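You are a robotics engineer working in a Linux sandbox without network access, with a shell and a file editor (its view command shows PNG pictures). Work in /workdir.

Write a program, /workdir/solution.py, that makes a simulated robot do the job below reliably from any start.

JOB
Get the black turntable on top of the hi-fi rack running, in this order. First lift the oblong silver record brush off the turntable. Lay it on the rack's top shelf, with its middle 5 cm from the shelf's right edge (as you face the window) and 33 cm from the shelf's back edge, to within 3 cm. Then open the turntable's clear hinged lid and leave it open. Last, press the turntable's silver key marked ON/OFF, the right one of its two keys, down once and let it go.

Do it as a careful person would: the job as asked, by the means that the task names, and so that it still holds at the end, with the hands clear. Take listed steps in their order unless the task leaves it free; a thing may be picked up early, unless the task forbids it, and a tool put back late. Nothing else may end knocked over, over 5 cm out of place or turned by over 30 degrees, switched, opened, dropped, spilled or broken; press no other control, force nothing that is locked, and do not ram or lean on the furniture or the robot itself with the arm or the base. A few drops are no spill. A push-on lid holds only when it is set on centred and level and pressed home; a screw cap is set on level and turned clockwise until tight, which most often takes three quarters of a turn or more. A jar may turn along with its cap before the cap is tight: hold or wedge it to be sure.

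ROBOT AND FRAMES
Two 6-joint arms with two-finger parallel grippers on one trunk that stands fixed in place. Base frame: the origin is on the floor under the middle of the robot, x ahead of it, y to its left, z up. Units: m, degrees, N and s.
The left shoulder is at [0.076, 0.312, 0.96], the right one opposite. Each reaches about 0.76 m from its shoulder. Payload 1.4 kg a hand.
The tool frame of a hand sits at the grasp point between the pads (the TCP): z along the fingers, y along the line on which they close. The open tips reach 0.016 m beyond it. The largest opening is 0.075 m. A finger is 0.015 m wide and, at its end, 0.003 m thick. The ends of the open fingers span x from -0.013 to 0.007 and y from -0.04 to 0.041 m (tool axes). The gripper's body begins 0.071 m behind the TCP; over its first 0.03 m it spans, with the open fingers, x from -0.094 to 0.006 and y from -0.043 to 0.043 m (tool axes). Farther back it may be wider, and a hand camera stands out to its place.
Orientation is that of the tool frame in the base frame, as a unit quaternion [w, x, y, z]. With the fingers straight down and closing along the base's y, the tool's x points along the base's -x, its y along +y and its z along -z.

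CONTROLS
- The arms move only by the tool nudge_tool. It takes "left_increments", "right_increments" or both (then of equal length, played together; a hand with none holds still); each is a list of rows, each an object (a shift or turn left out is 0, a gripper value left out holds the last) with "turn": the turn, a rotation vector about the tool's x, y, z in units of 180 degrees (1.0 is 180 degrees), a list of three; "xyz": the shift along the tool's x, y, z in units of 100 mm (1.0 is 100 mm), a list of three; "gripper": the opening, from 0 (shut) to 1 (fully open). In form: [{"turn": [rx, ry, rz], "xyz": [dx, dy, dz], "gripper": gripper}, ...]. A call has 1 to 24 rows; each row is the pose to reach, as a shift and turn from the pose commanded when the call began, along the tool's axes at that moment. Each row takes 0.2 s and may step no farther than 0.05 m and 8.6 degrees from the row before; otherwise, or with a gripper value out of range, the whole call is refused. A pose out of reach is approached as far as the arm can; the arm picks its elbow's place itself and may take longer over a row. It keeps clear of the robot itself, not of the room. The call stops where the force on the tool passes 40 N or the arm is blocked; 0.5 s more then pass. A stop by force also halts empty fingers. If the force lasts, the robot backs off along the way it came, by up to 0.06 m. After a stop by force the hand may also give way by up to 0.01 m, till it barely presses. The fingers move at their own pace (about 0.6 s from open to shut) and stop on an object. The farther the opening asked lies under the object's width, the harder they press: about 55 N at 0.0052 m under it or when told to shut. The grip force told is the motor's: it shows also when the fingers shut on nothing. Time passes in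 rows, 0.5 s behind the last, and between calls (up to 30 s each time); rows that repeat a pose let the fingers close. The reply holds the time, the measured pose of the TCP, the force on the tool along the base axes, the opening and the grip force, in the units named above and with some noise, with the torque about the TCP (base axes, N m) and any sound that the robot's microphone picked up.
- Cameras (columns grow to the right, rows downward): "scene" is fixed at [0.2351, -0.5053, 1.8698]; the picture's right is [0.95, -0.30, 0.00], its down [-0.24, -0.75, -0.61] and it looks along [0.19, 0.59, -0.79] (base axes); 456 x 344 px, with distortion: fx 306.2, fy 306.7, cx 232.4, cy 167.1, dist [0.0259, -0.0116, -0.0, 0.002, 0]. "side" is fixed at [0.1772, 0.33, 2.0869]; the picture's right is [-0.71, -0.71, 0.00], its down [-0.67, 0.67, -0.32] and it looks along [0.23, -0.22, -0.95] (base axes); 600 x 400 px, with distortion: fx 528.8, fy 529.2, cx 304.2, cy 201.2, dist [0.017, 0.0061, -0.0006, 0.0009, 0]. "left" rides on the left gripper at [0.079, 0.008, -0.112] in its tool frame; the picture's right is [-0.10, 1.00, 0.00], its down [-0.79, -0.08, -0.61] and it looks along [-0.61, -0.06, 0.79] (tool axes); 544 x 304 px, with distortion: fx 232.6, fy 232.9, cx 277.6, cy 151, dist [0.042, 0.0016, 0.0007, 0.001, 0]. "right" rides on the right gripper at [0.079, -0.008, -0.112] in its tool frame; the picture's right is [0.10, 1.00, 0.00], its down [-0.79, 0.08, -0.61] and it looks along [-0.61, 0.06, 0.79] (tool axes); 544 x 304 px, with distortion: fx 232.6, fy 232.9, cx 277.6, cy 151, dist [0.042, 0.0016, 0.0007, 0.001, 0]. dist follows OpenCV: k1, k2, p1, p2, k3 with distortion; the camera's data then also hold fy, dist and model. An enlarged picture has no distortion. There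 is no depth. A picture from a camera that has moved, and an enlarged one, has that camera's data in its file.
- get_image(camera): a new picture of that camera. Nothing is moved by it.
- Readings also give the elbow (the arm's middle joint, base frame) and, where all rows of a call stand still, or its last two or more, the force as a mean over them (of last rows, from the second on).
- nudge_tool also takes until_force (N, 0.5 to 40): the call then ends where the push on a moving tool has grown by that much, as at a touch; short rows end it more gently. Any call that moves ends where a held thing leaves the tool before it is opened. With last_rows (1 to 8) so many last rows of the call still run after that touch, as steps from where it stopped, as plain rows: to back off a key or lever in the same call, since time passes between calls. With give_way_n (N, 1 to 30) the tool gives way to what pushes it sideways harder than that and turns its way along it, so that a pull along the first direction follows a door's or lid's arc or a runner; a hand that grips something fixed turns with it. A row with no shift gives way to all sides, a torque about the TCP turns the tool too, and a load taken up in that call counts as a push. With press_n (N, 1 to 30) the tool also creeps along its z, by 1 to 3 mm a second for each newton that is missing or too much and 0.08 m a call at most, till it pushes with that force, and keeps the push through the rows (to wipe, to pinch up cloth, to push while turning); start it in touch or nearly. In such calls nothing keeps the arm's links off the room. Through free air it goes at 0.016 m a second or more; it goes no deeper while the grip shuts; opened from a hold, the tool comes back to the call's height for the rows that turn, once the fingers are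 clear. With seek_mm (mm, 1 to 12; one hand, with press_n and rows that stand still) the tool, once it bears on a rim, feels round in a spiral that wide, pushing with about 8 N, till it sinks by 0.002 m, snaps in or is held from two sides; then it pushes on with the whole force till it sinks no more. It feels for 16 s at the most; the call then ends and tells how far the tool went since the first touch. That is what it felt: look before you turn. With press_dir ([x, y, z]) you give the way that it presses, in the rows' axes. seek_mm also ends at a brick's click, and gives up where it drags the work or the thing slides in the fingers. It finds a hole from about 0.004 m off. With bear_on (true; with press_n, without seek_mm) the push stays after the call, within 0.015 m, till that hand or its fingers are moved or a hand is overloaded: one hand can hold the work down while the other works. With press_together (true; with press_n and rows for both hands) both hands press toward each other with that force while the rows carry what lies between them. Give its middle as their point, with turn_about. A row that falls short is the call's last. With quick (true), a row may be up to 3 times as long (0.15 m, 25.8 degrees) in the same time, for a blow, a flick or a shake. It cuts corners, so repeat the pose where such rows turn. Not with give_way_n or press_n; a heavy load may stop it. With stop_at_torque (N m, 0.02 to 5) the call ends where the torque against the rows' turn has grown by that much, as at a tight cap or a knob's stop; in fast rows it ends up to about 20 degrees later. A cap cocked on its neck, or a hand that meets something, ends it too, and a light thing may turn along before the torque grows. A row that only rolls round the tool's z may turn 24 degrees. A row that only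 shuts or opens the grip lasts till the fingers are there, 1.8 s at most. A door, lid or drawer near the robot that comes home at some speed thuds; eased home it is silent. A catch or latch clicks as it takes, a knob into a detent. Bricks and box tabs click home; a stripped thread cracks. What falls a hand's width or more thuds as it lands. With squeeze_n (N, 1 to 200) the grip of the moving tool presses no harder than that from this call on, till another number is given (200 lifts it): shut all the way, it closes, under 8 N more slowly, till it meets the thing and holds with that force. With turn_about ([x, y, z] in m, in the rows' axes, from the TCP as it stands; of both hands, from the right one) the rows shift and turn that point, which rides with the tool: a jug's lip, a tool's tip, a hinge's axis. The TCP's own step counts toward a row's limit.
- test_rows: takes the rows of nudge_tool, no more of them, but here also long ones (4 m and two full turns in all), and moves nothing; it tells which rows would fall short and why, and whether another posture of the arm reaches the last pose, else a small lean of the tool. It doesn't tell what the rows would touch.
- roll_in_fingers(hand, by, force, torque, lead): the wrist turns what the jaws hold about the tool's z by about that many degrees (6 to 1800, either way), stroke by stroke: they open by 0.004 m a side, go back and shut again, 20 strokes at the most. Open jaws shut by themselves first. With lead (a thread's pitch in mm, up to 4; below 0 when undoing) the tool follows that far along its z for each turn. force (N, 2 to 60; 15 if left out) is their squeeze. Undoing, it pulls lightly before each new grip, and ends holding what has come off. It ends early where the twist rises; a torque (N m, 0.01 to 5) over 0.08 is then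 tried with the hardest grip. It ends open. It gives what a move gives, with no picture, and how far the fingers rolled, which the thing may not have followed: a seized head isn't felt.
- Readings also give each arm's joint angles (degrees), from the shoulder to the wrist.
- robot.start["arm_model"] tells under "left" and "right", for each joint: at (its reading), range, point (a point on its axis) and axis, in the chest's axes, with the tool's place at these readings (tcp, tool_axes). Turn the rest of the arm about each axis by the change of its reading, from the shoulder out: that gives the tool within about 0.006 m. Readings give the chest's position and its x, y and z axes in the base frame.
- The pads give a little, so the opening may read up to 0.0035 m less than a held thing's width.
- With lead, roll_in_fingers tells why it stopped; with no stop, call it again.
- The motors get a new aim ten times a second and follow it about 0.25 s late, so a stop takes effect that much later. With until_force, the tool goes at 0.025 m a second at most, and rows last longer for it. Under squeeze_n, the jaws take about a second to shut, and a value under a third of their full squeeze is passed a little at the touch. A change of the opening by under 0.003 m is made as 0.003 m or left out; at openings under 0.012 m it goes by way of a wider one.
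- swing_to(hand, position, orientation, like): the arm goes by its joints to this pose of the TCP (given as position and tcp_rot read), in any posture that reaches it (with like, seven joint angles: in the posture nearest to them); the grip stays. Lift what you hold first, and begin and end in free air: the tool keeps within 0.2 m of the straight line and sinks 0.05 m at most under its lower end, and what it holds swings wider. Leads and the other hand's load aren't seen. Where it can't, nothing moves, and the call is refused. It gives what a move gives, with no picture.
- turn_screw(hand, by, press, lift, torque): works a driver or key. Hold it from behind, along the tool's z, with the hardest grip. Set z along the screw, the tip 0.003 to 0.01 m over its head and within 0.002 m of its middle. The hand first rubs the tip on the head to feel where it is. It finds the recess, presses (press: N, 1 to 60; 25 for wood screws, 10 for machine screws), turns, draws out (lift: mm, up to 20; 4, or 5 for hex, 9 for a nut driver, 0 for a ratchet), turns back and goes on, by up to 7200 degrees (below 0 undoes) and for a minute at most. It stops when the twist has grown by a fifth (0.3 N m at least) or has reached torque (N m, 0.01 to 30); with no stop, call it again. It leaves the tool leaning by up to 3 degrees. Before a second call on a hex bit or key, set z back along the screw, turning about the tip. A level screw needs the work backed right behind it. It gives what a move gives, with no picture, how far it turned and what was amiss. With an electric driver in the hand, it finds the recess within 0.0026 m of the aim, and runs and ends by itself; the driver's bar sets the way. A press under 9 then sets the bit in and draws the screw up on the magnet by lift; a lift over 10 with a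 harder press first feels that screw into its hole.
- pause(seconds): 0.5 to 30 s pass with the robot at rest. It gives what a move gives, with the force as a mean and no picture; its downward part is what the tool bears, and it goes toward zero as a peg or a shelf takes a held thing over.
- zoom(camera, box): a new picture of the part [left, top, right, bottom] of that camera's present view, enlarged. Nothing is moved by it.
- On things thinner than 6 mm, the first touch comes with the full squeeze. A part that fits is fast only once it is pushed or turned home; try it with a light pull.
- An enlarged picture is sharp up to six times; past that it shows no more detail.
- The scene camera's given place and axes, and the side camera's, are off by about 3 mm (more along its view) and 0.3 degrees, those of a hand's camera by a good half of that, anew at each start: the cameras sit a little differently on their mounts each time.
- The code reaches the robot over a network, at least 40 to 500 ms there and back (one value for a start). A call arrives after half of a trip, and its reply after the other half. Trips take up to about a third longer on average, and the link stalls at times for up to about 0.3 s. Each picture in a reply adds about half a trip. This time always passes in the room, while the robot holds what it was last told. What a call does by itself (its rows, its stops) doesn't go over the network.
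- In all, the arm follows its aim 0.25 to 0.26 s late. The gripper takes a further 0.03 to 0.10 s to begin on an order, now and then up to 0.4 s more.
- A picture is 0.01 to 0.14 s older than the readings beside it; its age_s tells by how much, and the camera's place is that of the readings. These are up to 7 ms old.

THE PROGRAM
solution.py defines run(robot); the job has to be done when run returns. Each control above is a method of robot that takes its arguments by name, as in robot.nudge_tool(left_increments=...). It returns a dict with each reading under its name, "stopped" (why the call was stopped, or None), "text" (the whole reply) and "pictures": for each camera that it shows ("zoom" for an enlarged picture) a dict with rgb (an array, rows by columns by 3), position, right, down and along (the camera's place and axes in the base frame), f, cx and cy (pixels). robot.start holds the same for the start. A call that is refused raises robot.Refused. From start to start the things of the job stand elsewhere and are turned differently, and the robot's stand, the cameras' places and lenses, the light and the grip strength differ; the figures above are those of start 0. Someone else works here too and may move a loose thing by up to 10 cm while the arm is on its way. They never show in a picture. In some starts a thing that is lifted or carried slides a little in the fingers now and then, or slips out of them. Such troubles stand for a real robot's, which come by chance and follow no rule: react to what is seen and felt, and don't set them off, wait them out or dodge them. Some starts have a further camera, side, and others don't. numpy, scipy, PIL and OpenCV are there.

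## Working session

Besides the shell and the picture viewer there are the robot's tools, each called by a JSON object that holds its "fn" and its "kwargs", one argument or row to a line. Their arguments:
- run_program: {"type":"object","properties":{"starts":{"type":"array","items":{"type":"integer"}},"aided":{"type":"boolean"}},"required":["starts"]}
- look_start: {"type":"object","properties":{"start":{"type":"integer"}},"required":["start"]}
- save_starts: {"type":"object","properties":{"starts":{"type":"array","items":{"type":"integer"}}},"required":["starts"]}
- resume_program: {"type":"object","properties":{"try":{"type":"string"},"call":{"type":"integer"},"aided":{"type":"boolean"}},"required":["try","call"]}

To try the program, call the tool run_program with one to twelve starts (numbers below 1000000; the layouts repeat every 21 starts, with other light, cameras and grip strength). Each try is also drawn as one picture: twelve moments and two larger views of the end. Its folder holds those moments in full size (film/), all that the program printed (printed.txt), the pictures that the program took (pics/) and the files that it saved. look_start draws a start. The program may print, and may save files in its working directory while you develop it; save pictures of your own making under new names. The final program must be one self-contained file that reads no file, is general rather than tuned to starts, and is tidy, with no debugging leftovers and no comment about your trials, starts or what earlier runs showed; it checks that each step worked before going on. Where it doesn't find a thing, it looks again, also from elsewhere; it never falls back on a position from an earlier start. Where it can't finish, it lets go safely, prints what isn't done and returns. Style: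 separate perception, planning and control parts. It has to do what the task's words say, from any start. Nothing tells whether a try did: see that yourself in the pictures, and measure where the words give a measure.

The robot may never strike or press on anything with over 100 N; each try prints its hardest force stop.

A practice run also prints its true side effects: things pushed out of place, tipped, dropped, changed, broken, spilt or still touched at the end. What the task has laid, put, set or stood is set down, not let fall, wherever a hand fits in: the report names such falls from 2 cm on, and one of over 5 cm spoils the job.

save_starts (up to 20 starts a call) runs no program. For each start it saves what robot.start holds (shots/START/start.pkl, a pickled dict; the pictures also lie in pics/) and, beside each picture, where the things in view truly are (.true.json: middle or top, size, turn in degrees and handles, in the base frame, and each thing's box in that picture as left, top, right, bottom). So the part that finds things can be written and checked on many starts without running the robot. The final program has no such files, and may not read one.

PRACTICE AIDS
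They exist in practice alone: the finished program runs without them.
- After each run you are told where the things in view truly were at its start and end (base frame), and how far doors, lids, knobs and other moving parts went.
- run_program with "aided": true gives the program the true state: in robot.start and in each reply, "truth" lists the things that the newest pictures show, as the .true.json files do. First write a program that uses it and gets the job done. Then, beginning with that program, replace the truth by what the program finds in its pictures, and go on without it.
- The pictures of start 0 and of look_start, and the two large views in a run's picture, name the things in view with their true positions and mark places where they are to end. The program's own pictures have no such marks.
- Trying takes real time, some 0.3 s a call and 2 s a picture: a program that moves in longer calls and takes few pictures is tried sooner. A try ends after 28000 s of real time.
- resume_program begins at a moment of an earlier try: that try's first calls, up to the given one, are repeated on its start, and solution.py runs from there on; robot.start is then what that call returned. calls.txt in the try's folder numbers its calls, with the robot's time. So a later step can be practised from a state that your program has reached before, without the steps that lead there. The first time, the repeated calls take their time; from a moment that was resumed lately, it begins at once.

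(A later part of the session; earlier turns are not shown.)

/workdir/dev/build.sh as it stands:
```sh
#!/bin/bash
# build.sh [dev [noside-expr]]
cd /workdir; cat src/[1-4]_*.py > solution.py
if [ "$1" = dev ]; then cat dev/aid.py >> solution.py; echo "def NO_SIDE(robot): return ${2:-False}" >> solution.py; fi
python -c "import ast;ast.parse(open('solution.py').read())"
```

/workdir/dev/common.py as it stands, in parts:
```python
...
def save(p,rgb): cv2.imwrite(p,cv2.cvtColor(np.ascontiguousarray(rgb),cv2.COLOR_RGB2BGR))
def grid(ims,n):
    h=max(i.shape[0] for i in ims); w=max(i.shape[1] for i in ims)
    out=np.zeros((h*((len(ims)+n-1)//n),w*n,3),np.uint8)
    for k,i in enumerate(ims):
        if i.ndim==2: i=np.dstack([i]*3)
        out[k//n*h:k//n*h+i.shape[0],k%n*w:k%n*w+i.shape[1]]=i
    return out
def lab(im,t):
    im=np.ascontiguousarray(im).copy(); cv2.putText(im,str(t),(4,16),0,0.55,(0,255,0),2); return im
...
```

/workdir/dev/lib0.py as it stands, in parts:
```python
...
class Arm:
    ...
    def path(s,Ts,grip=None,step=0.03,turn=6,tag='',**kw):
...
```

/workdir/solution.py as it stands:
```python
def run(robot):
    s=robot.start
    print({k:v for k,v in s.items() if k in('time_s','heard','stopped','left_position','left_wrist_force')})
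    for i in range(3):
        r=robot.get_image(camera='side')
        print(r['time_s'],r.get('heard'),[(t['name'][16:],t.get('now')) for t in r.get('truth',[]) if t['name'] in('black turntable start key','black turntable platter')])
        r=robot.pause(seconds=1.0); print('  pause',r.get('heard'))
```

```bash
cd /workdir && dev/build.sh
python3 - <<'E'
import glob,re,numpy as np
print('dev traces: est key z, read tip z at last hover, tip z + force at each push (* = click)')
for f in sorted(glob.glob('runs/*/trace.txt')):
    L=open(f).read().split('\n'); idx=[i for i,l in enumerate(L) if 'find_start_key' in l]
    if len(idx)<2: continue
    i=idx[1]; kz=re.search(r'array\(\[([^\]]*)\]',L[i]).group(1).split(','); kz=[float(x)*1000 for x in kz]
    out=[]
    for l in L[i+1:]:
        m=re.match(r'\s*\d+\s+[\d.]+ ([lr]) (\w+) \[(\S+) (\S+) (\S+)\] p(\d+) lag \[.*?\] F \[\S+ \S+ (\S+)\]',l)
        if not m or m.group(2) not in('press_','push'): break
        p=np.radians(float(m.group(6))); z=float(m.group(5))-16*np.cos(p)-7*np.sin(p)
        if z-kz[2]>30: break
        out.append('%s%.1f/%s%s'%(m.group(2)[:2],z-kz[2],m.group(7),'*' if 'click' in l else ''))
    print(f.split('/')[1][:16].ljust(16),m and m.group(1),'%.0f'%kz[2],' '.join(out),'n_looks',len(idx))
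E
echo; python3 - <<'E'
import glob,re
for d in sorted(glob.glob('/workdir/runs/03[0146]_*')+glob.glob('/workdir/runs/02[28]_*')):
    c=[l.split()[-1] for l in open(d+'/calls.txt') if l.strip()]
    s=''.join({'nudge_tool':'n','get_image':'g','zoom':'z','pause':'p'}.get(x,'?') for x in c)
    print(d.split('/')[-1][-4:],[len(m) for m in re.findall(r'gng(n+)zzp',s)],end='; ')
E
```

```text
dev traces: est key z, read tip z at last hover, tip z + force at each push (* = click)
013_start0       l 981 pr7.6/1 pr2.6/1 pu-0.4/-4* pu-1.4/-7 n_looks 2
014_start2       l 987 pr8.6/1 pr1.6/1 pu-1.4/-4* pu-2.4/-6 n_looks 2
014_start3       l 985 pr15.7/-1 pr8.6/-1 pu1.7/-5* pu0.7/-7 n_looks 2
014_start5       l 976 pr7.5/2 pr2.5/1 pu-0.5/-4* pu-1.5/-7 n_looks 2
014_start8       r 977 pr7.5/2 pr3.5/1 pu0.5/-5* pu-0.4/-7 n_looks 2
015_start1       l 979 pr8.6/1 pr4.6/0 pu1.6/-5* pu0.6/-8 n_looks 2
015_start16      r 976 pr10.5/1 pr6.5/-0 pu4.6/-6* pu3.6/-9 n_looks 2
015_start23      l 986 pr13.6/-0 pr2.6/1 pu-1.4/-4* pu-2.4/-7 n_looks 2
015_start4       l 981 pr9.5/1 pr3.5/1 pu1.5/-5* pu0.5/-8 n_looks 2
015_start6       l 984 pr5.6/2 pr-0.4/2 pu-4.4/-3* pu-3.4/-6 n_looks 2
015_start7       l 986 pr6.8/1 pr1.8/1 pu-3.1/-3* pu-4.1/-6 n_looks 2
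015_start9       l 984 pr6.6/2 pr1.6/1 pu-1.4/-4* pu-2.4/-7 n_looks 2
017_start10      l 986 pr7.8/1 pr5.9/0 pu0.9/-4* pu-0.1/-7 n_looks 2
017_start108     l 987 pr9.6/0 pr2.6/1 pu-1.4/-4* pu-2.4/-7 n_looks 2
017_start11      l 981 pr7.6/1 pr4.6/0 pu1.6/-5* pu0.6/-7 n_looks 2
017_start12      l 980 pr8.5/1 pr2.5/1 pu-1.5/-4* pu-2.5/-7 n_looks 2
017_start29      r 977 pr10.5/0 pr3.5/1 pu0.6/-5* pu-0.5/-8 n_looks 2
017_start37      r 979 pr8.5/1 pr3.5/1 pu1.5/-5* pu0.6/-8 n_looks 2
018_start13      l 979 pr10.5/1 pr3.5/1 pu-0.5/-4* pu-1.5/-7 n_looks 2
018_start20      l 981 pr6.6/1 pr1.6/1 pu-2.4/-4* pu-2.4/-7 n_looks 2
019_start100     r 976 pr15.6/-2 pr10.6/-2 pu3.6/-6* pu3.6/-9 n_looks 2
019_start23      l 986 pr10.6/0 pr2.6/1 pu-1.4/-4* pu-2.4/-7 n_looks 2
019_start33      l 980 pr12.6/-0 pr5.6/-0 pu-1.4/-4* pu-1.4/-7 n_looks 2
020_start1002    l 982 pr7.5/1 pr2.5/1 pu-0.5/-4* pu-1.5/-7 n_looks 2
020_start1003    r 979 pr5.5/2 pr4.5/1 pu0.6/-5* pu0.6/-8 n_looks 2
020_start1007    l 981 pr5.6/2 pr0.6/1 pu-2.4/-4* pu-3.4/-7 n_looks 2
020_start1008    l 981 pr7.5/1 pr2.5/1 pu0.5/-5* pu-0.5/-8 n_looks 2
020_start1010    l 985 pr5.6/2 pr2.6/1 pu0.6/-4* pu-1.4/-7 n_looks 2
020_start1016    r 978 pr9.5/1 pr2.5/1 pu-0.5/-4* pu-1.5/-7 n_looks 2
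020_start1019    l 981 pr8.6/1 pr4.6/1 pu1.6/-5* pu0.6/-8 n_looks 2
020_start1022    l 984 pr7.6/1 pr0.6/1 pu-2.4/-3* pu-3.4/-6 n_looks 2
020_start1023    l 981 pr10.5/1 pr2.5/1 pu-0.5/-4* pu-0.5/-7 n_looks 2
020_start1024    r 981 pr7.5/1 pr4.5/1 pu-0.5/-4* pu-1.5/-7 n_looks 2
021_start1003    r 979 pr9.5/1 pr4.5/1 pu1.6/-5* pu0.5/-8 n_looks 2
021_start1022    l 984 pr7.6/1 pr1.6/1 pu-2.4/-3* pu-3.4/-6 n_looks 2
021_start1034    l 978 pr8.5/1 pr1.5/1 pu-2.5/-4* pu-2.5/-7 n_looks 2
026_start2024    r 978 pr8.5/1 pr3.5/1 pu-0.5/-4* pu-0.5/-7 n_looks 2
026_start2026    l 987 pr8.6/1 pr3.6/1 pu-0.4/-4* pu-1.4/-7 n_looks 2
026_start3200    r 976 pr10.5/1 pr4.5/0 pu1.6/-5* pu0.6/-8 n_looks 2
026_start3221    r 977 pr8.5/1 pr3.5/1 pu0.5/-5* pu-0.5/-8 n_looks 2
026_start3242    r 980 pr11.5/0 pr5.5/0 pu-2.5/-4* pu-3.5/-7 n_looks 2
026_start3263    r 977 pr9.5/1 pr3.5/1 pu0.5/-5* pu-0.4/-8 n_looks 2
026_start3292    r 980 pr8.5/1 pr3.5/1 pu0.5/-5* pu-0.5/-8 n_looks 2
026_start3305    r 977 pr8.5/1 pr3.5/1 pu-0.5/-5* pu-0.5/-7 n_looks 2
027_start3154    l 982 pr8.5/1 pr3.5/1 pu0.5/-5* pu-0.5/-7 n_looks 2
027_start3156    l 982 pr6.6/2 pr2.6/1 pu-1.4/-4* pu-2.4/-6 n_looks 2
027_start3159    l 982 pr8.6/1 pr3.6/1 pu-0.4/-4* pu-0.3/-7 n_looks 2
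027_start3160    l 988 pr9.6/1 pr2.6/1 pu-0.4/-4* pu-2.4/-6 n_looks 2
027_start3162    l 979 pr8.5/1 pr3.5/1 pu-0.5/-4* pu-1.5/-7 n_looks 2
027_start3165    l 980 pr7.5/1 pr2.5/1 pu0.5/-5* pu0.5/-8 n_looks 2
027_start3167    l 977 pr7.5/1 pr3.5/1 pu0.5/-5* pu-0.5/-8 n_looks 2
027_start3263    r 977 pr10.5/1 pr3.5/1 pu0.5/-5* pu0.6/-8 n_looks 2
029_start2030    l 983 pr7.6/1 pr2.6/1 pu-2.4/-3* pu-2.4/-6 n_looks 2
029_start3242    r 979 pr8.5/1 pr1.5/2 pu-1.5/-4* pu-1.5/-7 n_looks 2
032_start2056    l 985 pr7.6/1 pr2.6/1 pu-2.4/-3* pu-3.4/-6 n_looks 2
033_start2039    l 985 pr8.6/1 pr3.6/1 pu-0.4/-4* pu-1.4/-7 n_looks 2
033_start2053    r 982 pr8.5/2 pr2.5/2 pu-1.5/-4* pu-2.5/-7 n_looks 2
033_start2056    l 985 pr7.6/1 pr1.6/1 pu-2.4/-4* pu-2.4/-6 n_looks 2
033_start2068    l 986 pr6.6/2 pr3.6/1 pu0.6/-4* pu-0.4/-7 n_looks 2
037_start2069    l 979 pr11.5/0 pr6.5/-0 pu3.6/-5* pu2.6/-8 n_looks 2

2016 [7]; 2017 [7]; 2018 [7]; 2019 [7, 7]; 2020 [7]; 2021 [7]; 2022 [7]; 2023 [7, 7]; 2024 []; 2025 [7]; 2026 []; 2027 [7]; 2028 [15, 7]; 2029 [7]; 2030 []; 2031 [7]; 2032 [6]; 2033 [7]; 2034 [7]; 2035 [7]; 2036 [7]; 2045 [6]; 2047 [7]; 2037 [7]; 2038 [7]; 2039 [7]; 2040 [7]; 2041 [7]; 2042 [7]; 2043 [7]; 2044 [7]; 2046 [7]; 2048 [7]; 2049 [7]; 2051 [7]; 2050 [7]; 2052 [7]; 2053 [7]; 2054 [7]; 2055 [7]; 2056 [7]; 2057 [7]; 2066 [6]; 2068 [7]; 2058 [7]; 2059 [7]; 2060 [7]; 2061 [7]; 2062 [7]; 2063 []; 2064 [7]; 2065 [7]; 2067 [7]; 2072 [7]; 2074 [6]; 2077 [7]; 2069 [15, 7]; 2070 [7]; 2071 [7]; 2073 [7]; 2075 [7]; 2076 [7]; 2078 [7]; 2087 [6]; 2089 [7]; 
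```

```bash
cd /workdir
for s in 022_start2019 022_start2023 028_start2028; do echo $s; cat runs/$s/printed.txt; tail -50 runs/$s/calls.txt | sed 's/ s / /; s/nudge_tool/n/' | tr '\n' ';'; echo; done; grep -n "def press_key" -A34 runs/022_start2019/solution.py | tail -16; grep -n "def platter_turns" -A14 runs/022_start2019/solution.py
cat > solution.py <<'E'
def run(robot):
    s=robot.start
    print({k:v for k,v in s.items() if k in('time_s','heard') or k.endswith(('_position','wrist_force'))})
E
```

```text
022_start2019
Done: the brush lies on the shelf, the lid is open and the turntable runs.
95 151.1 n;96 152.2 n;97 153.3 n;98 154.5 n;99 155.6 n;100 156.8 n;101 157.9 n;102 160.3 n;103 166.0 n;104 168.6 n;105 169.1 zoom;106 169.7 zoom;107 170.4 zoom;108 171.1 zoom;109 177.2 n;110 179.3 n;111 180.8 n;112 181.3 get_image;113 183.6 n;114 184.0 get_image;115 186.6 n;116 187.9 n;117 190.7 n;118 192.9 n;119 195.2 n;120 201.0 n;121 202.9 n;122 203.3 zoom;123 203.9 zoom;124 205.6 pause;125 206.1 zoom;126 212.1 n;127 214.2 n;128 215.5 n;129 215.9 get_image;130 218.3 n;131 218.7 get_image;132 221.6 n;133 222.9 n;134 225.6 n;135 227.7 n;136 230.1 n;137 235.9 n;138 237.8 n;139 238.2 zoom;140 238.9 zoom;141 240.5 pause;142 240.9 zoom;143 241.5 zoom;144 242.2 zoom;
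022_start2023
Done: the brush lies on the shelf, the lid is open and the turntable runs.
125 187.8 n;126 188.9 n;127 189.9 n;128 190.9 n;129 192.1 n;130 193.2 n;131 194.5 n;132 196.8 n;133 202.5 n;134 204.7 n;135 205.0 zoom;136 205.5 zoom;137 206.1 zoom;138 206.6 zoom;139 212.7 n;140 213.9 n;141 215.3 n;142 215.6 get_image;143 218.1 n;144 218.4 get_image;145 220.6 n;146 221.8 n;147 224.5 n;148 226.3 n;149 228.7 n;150 234.3 n;151 235.6 n;152 235.9 zoom;153 236.4 zoom;154 237.8 pause;155 238.2 zoom;156 244.0 n;157 245.2 n;158 246.4 n;159 246.7 get_image;160 249.2 n;161 249.5 get_image;162 252.7 n;163 253.9 n;164 256.5 n;165 258.4 n;166 260.6 n;167 266.4 n;168 267.6 n;169 267.9 zoom;170 268.4 zoom;171 269.9 pause;172 270.2 zoom;173 270.7 zoom;174 271.2 zoom;
028_start2028
Done: the brush lies on the shelf, the lid is open and the turntable runs.
109 151.4 n;110 153.8 n;111 153.9 zoom;112 154.1 zoom;113 154.3 zoom;114 154.5 zoom;115 160.2 n;116 162.0 n;117 163.2 n;118 163.3 get_image;119 165.5 n;120 165.6 get_image;121 168.2 n;122 169.2 n;123 171.2 n;124 172.6 n;125 174.0 n;126 175.4 n;127 176.8 n;128 178.2 n;129 179.6 n;130 181.0 n;131 182.4 n;132 183.8 n;133 187.2 n;134 192.7 n;135 194.5 n;136 194.6 zoom;137 194.8 zoom;138 196.0 pause;139 196.1 zoom;140 201.6 n;141 203.4 n;142 204.6 n;143 204.7 get_image;144 207.2 n;145 207.2 get_image;146 210.1 n;147 211.1 n;148 213.1 n;149 214.5 n;150 216.5 n;151 222.0 n;152 223.8 n;153 223.9 zoom;154 224.1 zoom;155 225.3 pause;156 225.4 zoom;157 225.6 zoom;158 225.7 zoom;
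1317-            arm.follow([over(key - offset, height)], 0.004)
1318-            offset += 0.7 * (arm.place_of(FINGERTIP) - key) * [1, 1, 0]
1319-        clicked = False
1320-        try:
1321-            for force in np.arange(3, 31, 3):
1322-                arm.push(over(key - offset, -0.004), FINGERTIP, [0, 0, -force], 0.003)
1323-                if clicked:
1324-                    break
1325-                clicked = "click" in str(arm.reading.get("heard"))
1326-        finally:
1327-            arm.follow([over(key, 0.02), hover], 0.015)
1328-        return clicked
1329-
1330-    def give_up(self):
1331-        try:
1332-            self.let_go()
1271:    def platter_turns(self):
1272-        """True or False, or None where no camera shows the label well."""
1273-        label = (around(0, 0.09), around(0, 0.09), [RECORD_TOP])
1274-        for name in self.eyes.frames:
1275-            views = [self.eyes.close_up(name, *label) for _ in range(2)]
1276-            self.robot.pause(seconds=0.5)  # uneven gaps, so that not all are whole turns of the platter
1277-            views.append(self.eyes.close_up(name, *label))
1278-            verdicts = [label_turned(first, second) for first, second in combinations(views, 2)]
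1279-            if None not in verdicts:
1280-                return any(verdicts)
1281-        return None
1282-
1283-    def switch_on(self):
1284-        for attempt in range(3):
1285-            clicked = False
```

{"fn": "resume_program", "kwargs": {
  "try": "022_start2019",
  "call": 116,
  "aided": true
}}

```text
start 2019: the program ran to its end; ended at 188 s after 0 calls; force stops 0; side effects: turntable start is still touched; picture: runs/042_start2019/film.png
truly, at the start (base frame, m): carbon record brush middle [0.509, -0.01, 1.062], turned 0.0 degrees; turntable lid middle [0.621, 0.204, 1.028], turned to -0.0 degrees (shut 0.0, open 75.0); black turntable start key middle [0.465, 0.039, 0.98], slid to -0.0 (shut 0.0, open 0.002); brass weight middle [0.465, 0.386, 0.986], turned -90.0 degrees; fir cone middle [0.501, -0.528, 0.967], turned -96.0 degrees; stylus box lid middle [0.509, 0.487, 0.916], turned to -0.0 degrees (shut 0.0, open 105.0); stylus box middle [0.51, 0.487, 0.899], turned -90.0 degrees; red ornament middle [0.45, -0.049, 0.649], turned -90.0 degrees; disc player next key middle [0.448, 0.016, 0.701], slid to -0.0 (shut 0.0, open 0.002); right speaker grille middle [0.423, -0.599, 0.639], turned -102.0 degrees; black turntable speed key middle [0.465, 0.079, 0.98], slid to -0.0 (shut 0.0, open 0.002); disc player back key middle [0.448, 0.052, 0.701], slid to -0.0 (shut 0.0, open 0.002); disc player power key middle [0.448, 0.385, 0.675], slid to -0.0 (shut 0.0, open 0.002); disc player stop key middle [0.448, 0.092, 0.701], slid to -0.0 (shut 0.0, open 0.002); right loudspeaker middle [0.541, -0.624, 0.638], turned -102.0 degrees; black turntable cue lever middle [0.682, 0.024, 0.985], turned to -0.0 degrees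 (shut 0.0, open 50.0)
truly, at the end (base frame, m): carbon record brush middle [0.529, -0.091, 0.904], turned 23.0 degrees; turntable lid middle [0.806, 0.204, 1.188], turned to 72.7 degrees (shut 0.0, open 75.0); black turntable start key middle [0.465, 0.039, 0.98], slid to 0.0001 (shut 0.0, open 0.002); black turntable speed key middle [0.465, 0.079, 0.98], slid to -0.0 (shut 0.0, open 0.002); black turntable cue lever middle [0.682, 0.024, 0.985], turned to -0.0 degrees (shut 0.0, open 50.0); black turntable middle [0.627, 0.204, 0.952], turned -90.0 degrees; fir cone middle [0.501, -0.528, 0.967], turned -96.0 degrees; black turntable arm tube middle [0.736, 0.054, 1.022], turned to -0.1 degrees (shut 0.0, open 14.0); black turntable tonearm middle [0.743, 0.054, 1.016], turned to 0.0 degrees (shut 0.0, open 51.0); record middle [0.64, 0.254, 0.995], turned -90.0 degrees; black turntable platter middle [0.64, 0.254, 0.981], turned to 0.0 degrees (shut 0.0, open 360.0); disc player back key middle [0.448, 0.052, 0.701], slid to -0.0 (shut 0.0, open 0.002); disc player next key middle [0.448, 0.016, 0.701], slid to -0.0 (shut 0.0, open 0.002); disc player stop key middle [0.448, 0.092, 0.701], slid to -0.0 (shut 0.0, open 0.002); disc player pause key middle [0.448, 0.13, 0.701], slid to -0.0 (shut 0.0, open 0.002); disc player play key middle [0.448, 0.17, 0.701], slid to -0.0 (shut 0.0, open 0.002)
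truly, parts that move: turntable lid turns from 0 (shut) to 75 (open) degrees: -0 at the start, -0 to 72.7 on the way, 72.7 at the end; black turntable start key slides from 0 (shut) to 2 (open) mm: -0 at the start, -0 to 0.2 on the way, 0.1 at the end; stylus box lid turns from 0 (shut) to 105 (open) degrees: -0 at the start, -0 to -0 on the way, -0 at the end; disc player next key slides from 0 (shut) to 2 (open) mm: -0 at the start, -0 to -0 on the way, -0 at the end; black turntable speed key slides from 0 (shut) to 2 (open) mm: -0 at the start, -0 to -0 on the way, -0 at the end; disc player back key slides from 0 (shut) to 2 (open) mm: -0 at the start, -0 to -0 on the way, -0 at the end; disc player power key slides from 0 (shut) to 2 (open) mm: -0 at the start, -0 to -0 on the way, -0 at the end; disc player stop key slides from 0 (shut) to 2 (open) mm: -0 at the start, -0 to -0 on the way, -0 at the end
{'time_s': 187.9, 'left_position': [0.4627, 0.0283, 1.0067], 'left_wrist_force': [5.4, -4.5, 5.7], 'right_position': [0.3086, -0.3669, 1.0394], 'right_wrist_force': [0.0, -0.1, 0.5]}
```

{"fn": "resume_program", "kwargs": {
  "try": "022_start2019",
  "call": 117,
  "aided": true
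}}

```text
start 2019: the program ran to its end; ended at 191 s after 0 calls; force stops 0; side effects: turntable start is still touched; picture: runs/043_start2019/film.png
truly, at the start (base frame, m): carbon record brush middle [0.509, -0.01, 1.062], turned 0.0 degrees; turntable lid middle [0.621, 0.204, 1.028], turned to -0.0 degrees (shut 0.0, open 75.0); black turntable start key middle [0.465, 0.039, 0.98], slid to -0.0 (shut 0.0, open 0.002); brass weight middle [0.465, 0.386, 0.986], turned -90.0 degrees; fir cone middle [0.501, -0.528, 0.967], turned -96.0 degrees; stylus box lid middle [0.509, 0.487, 0.916], turned to -0.0 degrees (shut 0.0, open 105.0); stylus box middle [0.51, 0.487, 0.899], turned -90.0 degrees; red ornament middle [0.45, -0.049, 0.649], turned -90.0 degrees; disc player next key middle [0.448, 0.016, 0.701], slid to -0.0 (shut 0.0, open 0.002); right speaker grille middle [0.423, -0.599, 0.639], turned -102.0 degrees; black turntable speed key middle [0.465, 0.079, 0.98], slid to -0.0 (shut 0.0, open 0.002); disc player back key middle [0.448, 0.052, 0.701], slid to -0.0 (shut 0.0, open 0.002); disc player power key middle [0.448, 0.385, 0.675], slid to -0.0 (shut 0.0, open 0.002); disc player stop key middle [0.448, 0.092, 0.701], slid to -0.0 (shut 0.0, open 0.002); right loudspeaker middle [0.541, -0.624, 0.638], turned -102.0 degrees; black turntable cue lever middle [0.682, 0.024, 0.985], turned to -0.0 degrees (shut 0.0, open 50.0)
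truly, at the end (base frame, m): carbon record brush middle [0.529, -0.091, 0.904], turned 23.0 degrees; turntable lid middle [0.806, 0.204, 1.188], turned to 72.7 degrees (shut 0.0, open 75.0); black turntable start key middle [0.465, 0.039, 0.978], slid to 0.002 (shut 0.0, open 0.002); black turntable speed key middle [0.465, 0.079, 0.98], slid to -0.0 (shut 0.0, open 0.002); black turntable cue lever middle [0.682, 0.024, 0.985], turned to -0.0 degrees (shut 0.0, open 50.0); black turntable middle [0.627, 0.204, 0.952], turned -90.0 degrees; fir cone middle [0.501, -0.528, 0.967], turned -96.0 degrees; black turntable arm tube middle [0.736, 0.054, 1.022], turned to -0.1 degrees (shut 0.0, open 14.0); record middle [0.64, 0.254, 0.995], turned 58.0 degrees; black turntable tonearm middle [0.743, 0.054, 1.016], turned to 0.0 degrees (shut 0.0, open 51.0); black turntable platter middle [0.64, 0.254, 0.981], turned to 211.7 degrees (shut 0.0, open 360.0); fir cone middle [0.449, -0.655, 0.965], turned 76.0 degrees; brass weight middle [0.465, 0.386, 0.986], turned -90.0 degrees; disc player middle [0.625, 0.2, 0.698], turned -90.0 degrees
truly, parts that move: turntable lid turns from 0 (shut) to 75 (open) degrees: -0 at the start, -0 to 72.7 on the way, 72.7 at the end; black turntable start key slides from 0 (shut) to 2 (open) mm: -0 at the start, -0 to 2 on the way, 2 at the end; stylus box lid turns from 0 (shut) to 105 (open) degrees: -0 at the start, -0 to -0 on the way, -0 at the end; disc player next key slides from 0 (shut) to 2 (open) mm: -0 at the start, -0 to -0 on the way, -0 at the end; black turntable speed key slides from 0 (shut) to 2 (open) mm: -0 at the start, -0 to -0 on the way, -0 at the end; disc player back key slides from 0 (shut) to 2 (open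) mm: -0 at the start, -0 to -0 on the way, -0 at the end; disc player power key slides from 0 (shut) to 2 (open) mm: -0 at the start, -0 to -0 on the way, -0 at the end; disc player stop key slides from 0 (shut) to 2 (open) mm: -0 at the start, -0 to -0 on the way, -0 at the end
{'time_s': 190.7, 'left_position': [0.4605, 0.0282, 1.0029], 'left_wrist_force': [-4.9, 3.9, 1.8], 'right_position': [0.3086, -0.3669, 1.0393], 'right_wrist_force': [0.0, -0.1, 0.5], 'heard': 'click'}
```

{"fn": "resume_program", "kwargs": {
  "try": "022_start2019",
  "call": 118,
  "aided": true
}}

```text
start 2019: the program ran to its end; ended at 193 s after 0 calls; force stops 0; side effects: turntable start is still touched; picture: runs/044_start2019/film.png
truly, at the start (base frame, m): carbon record brush middle [0.509, -0.01, 1.062], turned 0.0 degrees; turntable lid middle [0.621, 0.204, 1.028], turned to -0.0 degrees (shut 0.0, open 75.0); black turntable start key middle [0.465, 0.039, 0.98], slid to -0.0 (shut 0.0, open 0.002); brass weight middle [0.465, 0.386, 0.986], turned -90.0 degrees; fir cone middle [0.501, -0.528, 0.967], turned -96.0 degrees; stylus box lid middle [0.509, 0.487, 0.916], turned to -0.0 degrees (shut 0.0, open 105.0); stylus box middle [0.51, 0.487, 0.899], turned -90.0 degrees; red ornament middle [0.45, -0.049, 0.649], turned -90.0 degrees; disc player next key middle [0.448, 0.016, 0.701], slid to -0.0 (shut 0.0, open 0.002); right speaker grille middle [0.423, -0.599, 0.639], turned -102.0 degrees; black turntable speed key middle [0.465, 0.079, 0.98], slid to -0.0 (shut 0.0, open 0.002); disc player back key middle [0.448, 0.052, 0.701], slid to -0.0 (shut 0.0, open 0.002); disc player power key middle [0.448, 0.385, 0.675], slid to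 -0.0 (shut 0.0, open 0.002); disc player stop key middle [0.448, 0.092, 0.701], slid to -0.0 (shut 0.0, open 0.002); right loudspeaker middle [0.541, -0.624, 0.638], turned -102.0 degrees; black turntable cue lever middle [0.682, 0.024, 0.985], turned to -0.0 degrees (shut 0.0, open 50.0)
truly, at the end (base frame, m): carbon record brush middle [0.529, -0.091, 0.904], turned 23.0 degrees; turntable lid middle [0.806, 0.204, 1.188], turned to 72.7 degrees (shut 0.0, open 75.0); black turntable start key middle [0.465, 0.039, 0.978], slid to 0.002 (shut 0.0, open 0.002); black turntable speed key middle [0.465, 0.079, 0.98], slid to -0.0 (shut 0.0, open 0.002); black turntable cue lever middle [0.682, 0.024, 0.985], turned to -0.0 degrees (shut 0.0, open 50.0); black turntable middle [0.627, 0.204, 0.952], turned -90.0 degrees; fir cone middle [0.501, -0.528, 0.967], turned -96.0 degrees; black turntable arm tube middle [0.736, 0.054, 1.022], turned to -0.1 degrees (shut 0.0, open 14.0); record middle [0.64, 0.254, 0.995], turned -6.0 degrees; black turntable tonearm middle [0.743, 0.054, 1.016], turned to 0.0 degrees (shut 0.0, open 51.0); black turntable platter middle [0.64, 0.254, 0.981], turned to 635.8 degrees (shut 0.0, open 360.0); fir cone middle [0.449, -0.655, 0.965], turned 76.0 degrees; brass weight middle [0.465, 0.386, 0.986], turned -90.0 degrees; disc player middle [0.625, 0.2, 0.698], turned -90.0 degrees
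truly, parts that move: turntable lid turns from 0 (shut) to 75 (open) degrees: -0 at the start, -0 to 72.7 on the way, 72.7 at the end; black turntable start key slides from 0 (shut) to 2 (open) mm: -0 at the start, -0 to 2 on the way, 2 at the end; stylus box lid turns from 0 (shut) to 105 (open) degrees: -0 at the start, -0 to -0 on the way, -0 at the end; disc player next key slides from 0 (shut) to 2 (open) mm: -0 at the start, -0 to -0 on the way, -0 at the end; black turntable speed key slides from 0 (shut) to 2 (open) mm: -0 at the start, -0 to -0 on the way, -0 at the end; disc player back key slides from 0 (shut) to 2 (open) mm: -0 at the start, -0 to -0 on the way, -0 at the end; disc player power key slides from 0 (shut) to 2 (open) mm: -0 at the start, -0 to -0 on the way, -0 at the end; disc player stop key slides from 0 (shut) to 2 (open) mm: -0 at the start, -0 to -0 on the way, -0 at the end
{'time_s': 192.9, 'left_position': [0.4604, 0.0283, 1.0021], 'left_wrist_force': [-2.4, 1.7, 5.7], 'right_position': [0.3086, -0.3669, 1.0393], 'right_wrist_force': [0.0, -0.1, 0.5]}
```

{"fn": "resume_program", "kwargs": {
  "try": "022_start2019",
  "call": 121,
  "aided": true
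}}

```text
start 2019: the program ran to its end; ended at 203 s after 0 calls; force stops 0; side effects: none; picture: runs/045_start2019/film.png
truly, at the start (base frame, m): carbon record brush middle [0.509, -0.01, 1.062], turned 0.0 degrees; turntable lid middle [0.621, 0.204, 1.028], turned to -0.0 degrees (shut 0.0, open 75.0); black turntable start key middle [0.465, 0.039, 0.98], slid to -0.0 (shut 0.0, open 0.002); brass weight middle [0.465, 0.386, 0.986], turned -90.0 degrees; fir cone middle [0.501, -0.528, 0.967], turned -96.0 degrees; stylus box lid middle [0.509, 0.487, 0.916], turned to -0.0 degrees (shut 0.0, open 105.0); stylus box middle [0.51, 0.487, 0.899], turned -90.0 degrees; red ornament middle [0.45, -0.049, 0.649], turned -90.0 degrees; disc player next key middle [0.448, 0.016, 0.701], slid to -0.0 (shut 0.0, open 0.002); right speaker grille middle [0.423, -0.599, 0.639], turned -102.0 degrees; black turntable speed key middle [0.465, 0.079, 0.98], slid to -0.0 (shut 0.0, open 0.002); disc player back key middle [0.448, 0.052, 0.701], slid to -0.0 (shut 0.0, open 0.002); disc player power key middle [0.448, 0.385, 0.675], slid to -0.0 (shut 0.0, open 0.002); disc player stop key middle [0.448, 0.092, 0.701], slid to -0.0 (shut 0.0, open 0.002); right loudspeaker middle [0.541, -0.624, 0.638], turned -102.0 degrees; black turntable cue lever middle [0.682, 0.024, 0.985], turned to -0.0 degrees (shut 0.0, open 50.0)
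truly, at the end (base frame, m): carbon record brush middle [0.529, -0.091, 0.904], turned 23.0 degrees; turntable lid middle [0.806, 0.204, 1.188], turned to 72.8 degrees (shut 0.0, open 75.0); black turntable start key middle [0.465, 0.039, 0.98], slid to -0.0 (shut 0.0, open 0.002); fir cone middle [0.501, -0.528, 0.967], turned -96.0 degrees; brass weight middle [0.465, 0.386, 0.986], turned -90.0 degrees; fir cone middle [0.449, -0.655, 0.965], turned 76.0 degrees; stylus box lid middle [0.509, 0.487, 0.916], turned to -0.0 degrees (shut 0.0, open 105.0)
truly, parts that move: turntable lid turns from 0 (shut) to 75 (open) degrees: -0 at the start, -0 to 72.8 on the way, 72.8 at the end; black turntable start key slides from 0 (shut) to 2 (open) mm: -0 at the start, -0 to 2 on the way, -0 at the end; stylus box lid turns from 0 (shut) to 105 (open) degrees: -0 at the start, -0 to -0 on the way, -0 at the end; disc player next key slides from 0 (shut) to 2 (open) mm: -0 at the start, -0 to -0 on the way, -0 at the end; black turntable speed key slides from 0 (shut) to 2 (open) mm: -0 at the start, -0 to -0 on the way, -0 at the end; disc player back key slides from 0 (shut) to 2 (open) mm: -0 at the start, -0 to -0 on the way, -0 at the end; disc player power key slides from 0 (shut) to 2 (open) mm: -0 at the start, -0 to -0 on the way, -0 at the end; disc player stop key slides from 0 (shut) to 2 (open) mm: -0 at the start, -0 to -0 on the way, -0 at the end
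{'time_s': 202.9, 'left_position': [0.1893, 0.5222, 1.0393], 'left_wrist_force': [2.1, 2.4, 4.1], 'right_position': [0.3084, -0.3665, 1.0394], 'right_wrist_force': [1.2, -0.7, 1.7]}
```

```bash
cd /workdir && python3 - <<'E'
import sys,glob; sys.path.insert(0,'dev')
from common import *
ims=[]
for s in ('022_start2019','022_start2023','028_start2028'):
    fs=sorted(glob.glob(f'runs/{s}/pics/*.png'))
    hs=[i for i,f in enumerate(fs) if f.endswith(('left.png','right.png'))][-4:]
    for f in fs[hs[1]+1:hs[1]+4]+fs[hs[3]+1:hs[3]+4]:
        im=cv2.imread(f)[:,:,::-1]; h,w=im.shape[:2]; im=cv2.resize(im[h//2-110:h//2+110,w//2-120:w//2+120],(240,220))
        ims.append(lab(im,s[-4:]+' '+os.path.basename(f)[:3]))
save('v/show.png',grid(ims,6))
E
cat > solution.py <<'E'
def run(robot):
    s=robot.start
    print({k:v for k,v in s.items() if k in('time_s','heard','left_position')})
    for i in range(3):
        for c in ('scene','side'):
            r=robot.get_image(camera=c)
            print(c,[(t['name'][16:],t.get('now')) for t in r.get('truth',[]) if t['name'] in('black turntable start key','black turntable platter')])
        r=robot.pause(seconds=0.5); print('  pause',r['time_s'],r.get('heard'))
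E
```

```text
(no output)
```

View /workdir/v/show.png

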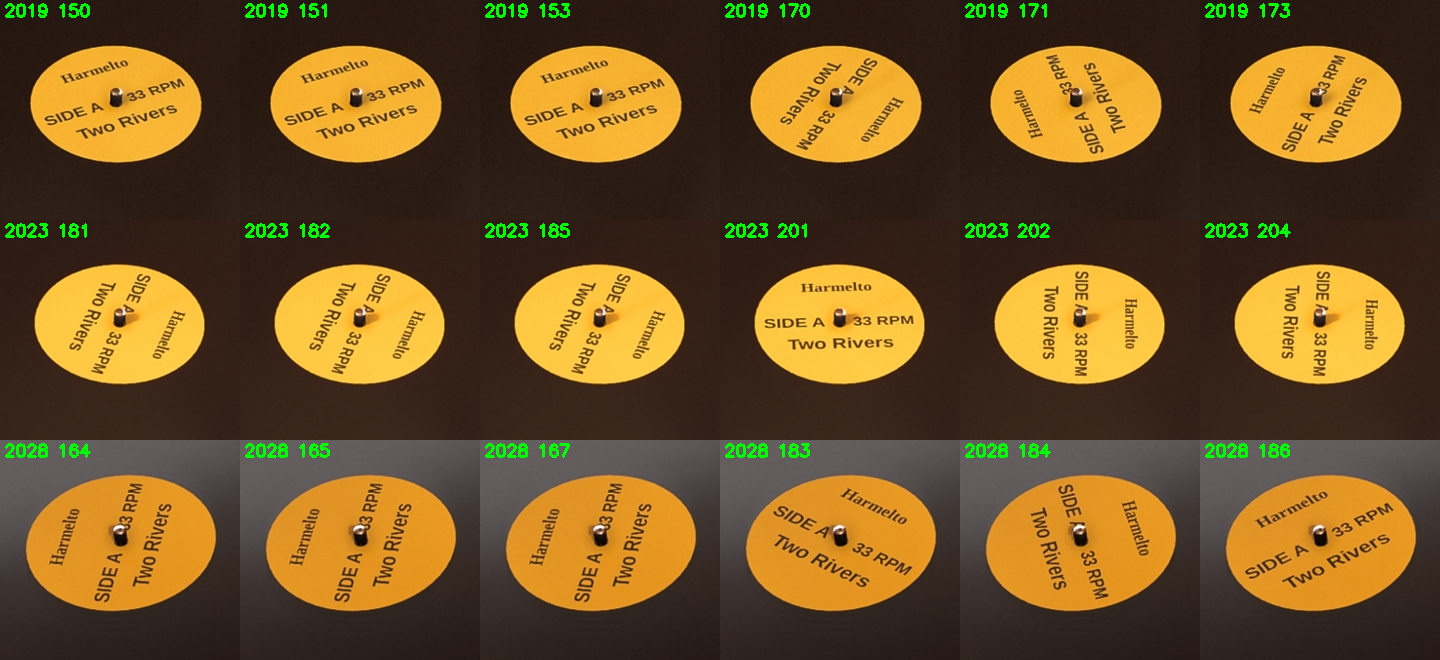

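{"fn": "resume_program", "kwargs": {
  "try": "022_start2019",
  "call": 119,
  "aided": true
}}

```text
start 2019: the program ran to its end; ended at 203 s after 9 calls; force stops 0; side effects: none; picture: runs/046_start2019/film.png
truly, at the start (base frame, m): carbon record brush middle [0.509, -0.01, 1.062], turned 0.0 degrees; turntable lid middle [0.621, 0.204, 1.028], turned to -0.0 degrees (shut 0.0, open 75.0); black turntable start key middle [0.465, 0.039, 0.98], slid to -0.0 (shut 0.0, open 0.002); brass weight middle [0.465, 0.386, 0.986], turned -90.0 degrees; fir cone middle [0.501, -0.528, 0.967], turned -96.0 degrees; stylus box lid middle [0.509, 0.487, 0.916], turned to -0.0 degrees (shut 0.0, open 105.0); stylus box middle [0.51, 0.487, 0.899], turned -90.0 degrees; red ornament middle [0.45, -0.049, 0.649], turned -90.0 degrees; disc player next key middle [0.448, 0.016, 0.701], slid to -0.0 (shut 0.0, open 0.002); right speaker grille middle [0.423, -0.599, 0.639], turned -102.0 degrees; black turntable speed key middle [0.465, 0.079, 0.98], slid to -0.0 (shut 0.0, open 0.002); disc player back key middle [0.448, 0.052, 0.701], slid to -0.0 (shut 0.0, open 0.002); disc player power key middle [0.448, 0.385, 0.675], slid to -0.0 (shut 0.0, open 0.002); disc player stop key middle [0.448, 0.092, 0.701], slid to -0.0 (shut 0.0, open 0.002); right loudspeaker middle [0.541, -0.624, 0.638], turned -102.0 degrees; black turntable cue lever middle [0.682, 0.024, 0.985], turned to -0.0 degrees (shut 0.0, open 50.0)
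truly, at the end (base frame, m): carbon record brush middle [0.529, -0.091, 0.904], turned 23.0 degrees; turntable lid middle [0.806, 0.204, 1.188], turned to 72.8 degrees (shut 0.0, open 75.0); black turntable start key middle [0.465, 0.039, 0.98], slid to -0.0 (shut 0.0, open 0.002); black turntable speed key middle [0.465, 0.079, 0.98], slid to -0.0 (shut 0.0, open 0.002); black turntable cue lever middle [0.682, 0.024, 0.985], turned to -0.0 degrees (shut 0.0, open 50.0); fir cone middle [0.501, -0.528, 0.967], turned -96.0 degrees; black turntable middle [0.627, 0.204, 0.952], turned -90.0 degrees; black turntable arm tube middle [0.736, 0.054, 1.022], turned to -0.1 degrees (shut 0.0, open 14.0); black turntable tonearm middle [0.743, 0.054, 1.016], turned to 0.0 degrees (shut 0.0, open 51.0); record middle [0.64, 0.254, 0.995], turned -9.0 degrees; black turntable platter middle [0.64, 0.254, 0.981], turned to 999.4 degrees (shut 0.0, open 360.0); fir cone middle [0.449, -0.655, 0.965], turned 76.0 degrees; brass weight middle [0.465, 0.386, 0.986], turned -90.0 degrees; disc player middle [0.625, 0.2, 0.698], turned -90.0 degrees
truly, parts that move: turntable lid turns from 0 (shut) to 75 (open) degrees: -0 at the start, -0 to 72.8 on the way, 72.8 at the end; black turntable start key slides from 0 (shut) to 2 (open) mm: -0 at the start, -0 to 2 on the way, -0 at the end; stylus box lid turns from 0 (shut) to 105 (open) degrees: -0 at the start, -0 to -0 on the way, -0 at the end; disc player next key slides from 0 (shut) to 2 (open) mm: -0 at the start, -0 to -0 on the way, -0 at the end; black turntable speed key slides from 0 (shut) to 2 (open) mm: -0 at the start, -0 to -0 on the way, -0 at the end; disc player back key slides from 0 (shut) to 2 (open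) mm: -0 at the start, -0 to -0 on the way, -0 at the end; disc player power key slides from 0 (shut) to 2 (open) mm: -0 at the start, -0 to -0 on the way, -0 at the end; disc player stop key slides from 0 (shut) to 2 (open) mm: -0 at the start, -0 to -0 on the way, -0 at the end
{'time_s': 195.2, 'left_position': [0.4597, 0.0324, 1.0596]}
scene [('start key', -0.0), ('platter', 993.8)]
side [('start key', -0.0), ('platter', 999.4)]
  pause 197.9 None
scene [('start key', -0.0), ('platter', 999.4)]
side [('start key', -0.0), ('platter', 999.4)]
  pause 200.6 None
scene [('start key', -0.0), ('platter', 999.4)]
side [('start key', -0.0), ('platter', 999.4)]
  pause 203.3 None
```

```bash
cd /workdir
sed -n 1,14p src/4_control.py; sed -n 137,225p src/4_control.py; grep -n "class Kinematics" -A42 src/1_model.py; grep -n "Place *=" src/*.py; grep -n "STIFFNESS *=" src/*.py
```

```text
# --------------------------------------------------------------------------------------------------
# Control
# --------------------------------------------------------------------------------------------------

ON_LID = (LID_X, LID_Y, LID_TOP)  # the two areas in which the brush may lie
ON_SHELF = (SHELF_X, (SHELF_Y[0], PLINTH_Y[0]), SHELF_TOP)
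BRUSH_SEEN = 0.42  # the score from which a find counts as the brush
LID_SWEEP = ((LID_X[0], 0.25), LID_Y, (PLINTH_TOP, 1.30))  # the room through which the lid swings


class Blocked(Unfinished):
    """A move ended before its goal."""


class Job:
    def __init__(self, robot):
        self.robot = robot
        self.arms = {side: Arm(robot, side) for side in SIDES}
        self.eyes = Eyes(robot, self.arms)
        self.goal = self.brush = None
        self.lid_angle = 0.0
        self.resting = set()
        self.misses = []  # places where the brush was not got, each with the transfer that was tried

    @property
    def models(self):
        return {side: arm.kinematics for side, arm in self.arms.items()}

    # ---- getting about

    def obstacles(self):
        return furniture() + [solid_lid(self.lid_angle)] + ([brush_box(self.brush)] if self.brush else [])

    def travel(self, arm, joints, opening=None):
        self.resting.discard(arm.side)
        width, boxes = max(arm.opening, opening or 0), self.obstacles()
        start, goal = (above_brush(arm.kinematics, end, self.brush, width, boxes) for end in (arm.aim, joints))
        arm.move([start, start, *plan_route(arm.kinematics, start, goal, width, boxes), joints], opening=opening)

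    def rest(self, sides=SIDES, rank=0):
        for side in sides:
            if rank or side not in self.resting:
                arm = self.arms[side]
                self.travel(arm, plan_rest(arm.kinematics, self.eyes.places(), self.obstacles(), rank))
                self.resting.add(side)

    def employ(self, side):
        """The arm of that side, once the other is out of its way."""
        self.rest([other for other in SIDES if other != side])
        return self.arms[side]

    # ---- finding the turntable and the shelf

    def survey(self):
        for attempt in range(4):
            found = [find_deck(self.eyes.overview(name)) for name in self.eyes.frames]
            (x, y, yaw), quality = max(found, key=lambda result: result[1])
            if quality > 0.9:
                break
            for arm in self.arms.values():
                arm.move(folded([arm.aim[0], -30 * attempt]))
        else:
            raise Unfinished("the turntable was not found")
        self.adopt(dict.fromkeys(self.eyes.frames, flat_pose(x, y, 0, yaw)))
        self.rest()
        frames = {}
        for name, frame in self.eyes.frames.items():
            view = self.eyes.close_up(name, PLINTH_X, PLINTH_Y, (PLINTH_TOP, LID_TOP))
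            (x, y, yaw), quality = refine_deck(view, (0, 0, 0))
            if quality > 0.9:
                frames[name] = frame @ flat_pose(x, y, 0, yaw)
        self.adopt(frames or self.eyes.frames)
        for attempt in range(1, 4):
            back, right, quality = find_shelf(self.eyes.close_ups(SHELF_X, SHELF_Y, [SHELF_TOP]))
            if quality > 0.3:
                self.goal = Place(back - GOAL_FROM_BACK, right + GOAL_FROM_RIGHT, SHELF_TOP, 0)
                return
            self.rest(rank=attempt)
        raise Unfinished("the shelf's edges were not found")

    def adopt(self, frames):
        """Work in the mean of the deck frames that the cameras have found."""
        weights = [View(self.eyes.overviews[name], frame).axes[2, 2] ** 4 for name, frame in frames.items()]
        mean = np.average(list(frames.values()), 0, weights)
        frame = flat_pose(mean[0, 3], mean[1, 3], 0, np.degrees(np.arctan2(mean[1, 0], mean[0, 0])))
        for arm in self.arms.values():
            arm.kinematics = arm.kinematics.seen_from(np.linalg.inv(self.eyes.frame) @ frame)
        self.eyes.frames, self.eyes.frame = frames, frame

    # ---- the brush

    def sighting(self, place, half):
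        """The likeliest place for the brush in close-ups of the area round a place, and its score."""
        views = self.eyes.close_ups(around(place.x, half + 0.07), around(place.y, half + 0.07), [place.z + 0.02])
        xs, ys, support = ON_LID if place.z > PLINTH_TOP else ON_SHELF
        xs, ys = np.clip(around(place.x, half), *xs), np.clip(around(place.y, half), *ys)
        return find_brush(views, xs, ys, support, 0.02)[0]

    def look_near(self, place, half):
        """The brush near a place, or None."""
        found, quality = self.sighting(place, half)
        return found if quality > BRUSH_SEEN else None

128:class Kinematics:
129-    """One arm in closed form: a turning base, three parallel joints, a wrist yaw and a roll."""
130-
131-    def __init__(self, start, side):
132-        model = start["arm_model"][side]
133-        points = np.array(model["point"])[JOINTS] + start["chest position"]
134-        axes = np.array(model["axis"])[JOINTS]
135-        tcp = np.array(model["tcp"]) + start["chest position"]
136-        to_upright = np.array([0, 0, 0, 0, 90, 0]) - np.array(model["at"])[JOINTS]
137-        for i in range(len(JOINTS)):
138-            rotation = Rotation.from_rotvec(axes[i] * np.radians(to_upright[i])).as_matrix()
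139-            tcp = points[i] + rotation @ (tcp - points[i])
140-            points[i + 1:] = points[i] + (points[i + 1:] - points[i]) @ rotation.T
141-            axes[i + 1:] = axes[i + 1:] @ rotation.T
142-        forearm = points[3] - points[2]
143-        self.limits = np.array(model["range"])[JOINTS]
144-        self.sign = np.sign(axes[0, 2])
145-        self.mount = pose(np.eye(3), [points[0, 0], points[0, 1], points[1, 2]])
146-        self.shoulder = points[1, 0] - points[0, 0]
147-        self.links = np.array([points[2, 2] - points[1, 2], np.linalg.norm(forearm), points[4, 2] - points[3, 2]])
148-        self.bend = np.degrees(np.arctan2(forearm[0], forearm[2]))
149-        self.tool = tcp - [points[3, 0], points[3, 1], points[4, 2]]
150-
151-    def seen_from(self, frame):
152-        other = copy.copy(self)
153-        other.mount = np.linalg.inv(frame) @ self.mount
154-        return other
155-
156-    def skeleton(self, joints):
157-        """The places of shoulder, elbow and the two wrist joints, and the pose of the tool."""
158-        q = np.asarray(joints, float)
159-        lean = np.cumsum(q[..., 1:4], -1)
160-        slope = np.radians(lean + [0, self.bend, 0])
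161-        steps = self.links[:, None] * stack(np.sin(slope), 0, np.cos(slope))
162-        chain = np.cumsum(np.concatenate([0 * steps[..., :1, :], steps], -2), -2) + [self.shoulder, 0, 0]
163-        plane = self.mount @ flat_pose(0, 0, 0, self.sign * q[..., 0])
164-        wrist = turn(1, lean[..., 2]) @ turn(0, self.sign * (q[..., 4] - 90)) @ turn(2, self.sign * q[..., 5])
165-        return moved(plane, chain), plane @ pose(wrist, chain[..., 3, :] + wrist @ self.tool)
166-
167-    def forward(self, joints):
168-        return self.skeleton(joints)[1]
169-
170-    def inverse(self, poses):
src/1_model.py:42:Place = namedtuple("Place", "x y z yaw")  # the middle of the brush's underside, and its direction
src/1_model.py:110:STIFFNESS = np.array([80.0, 80, 80, 10, 10, 10])  # N m per radian
```

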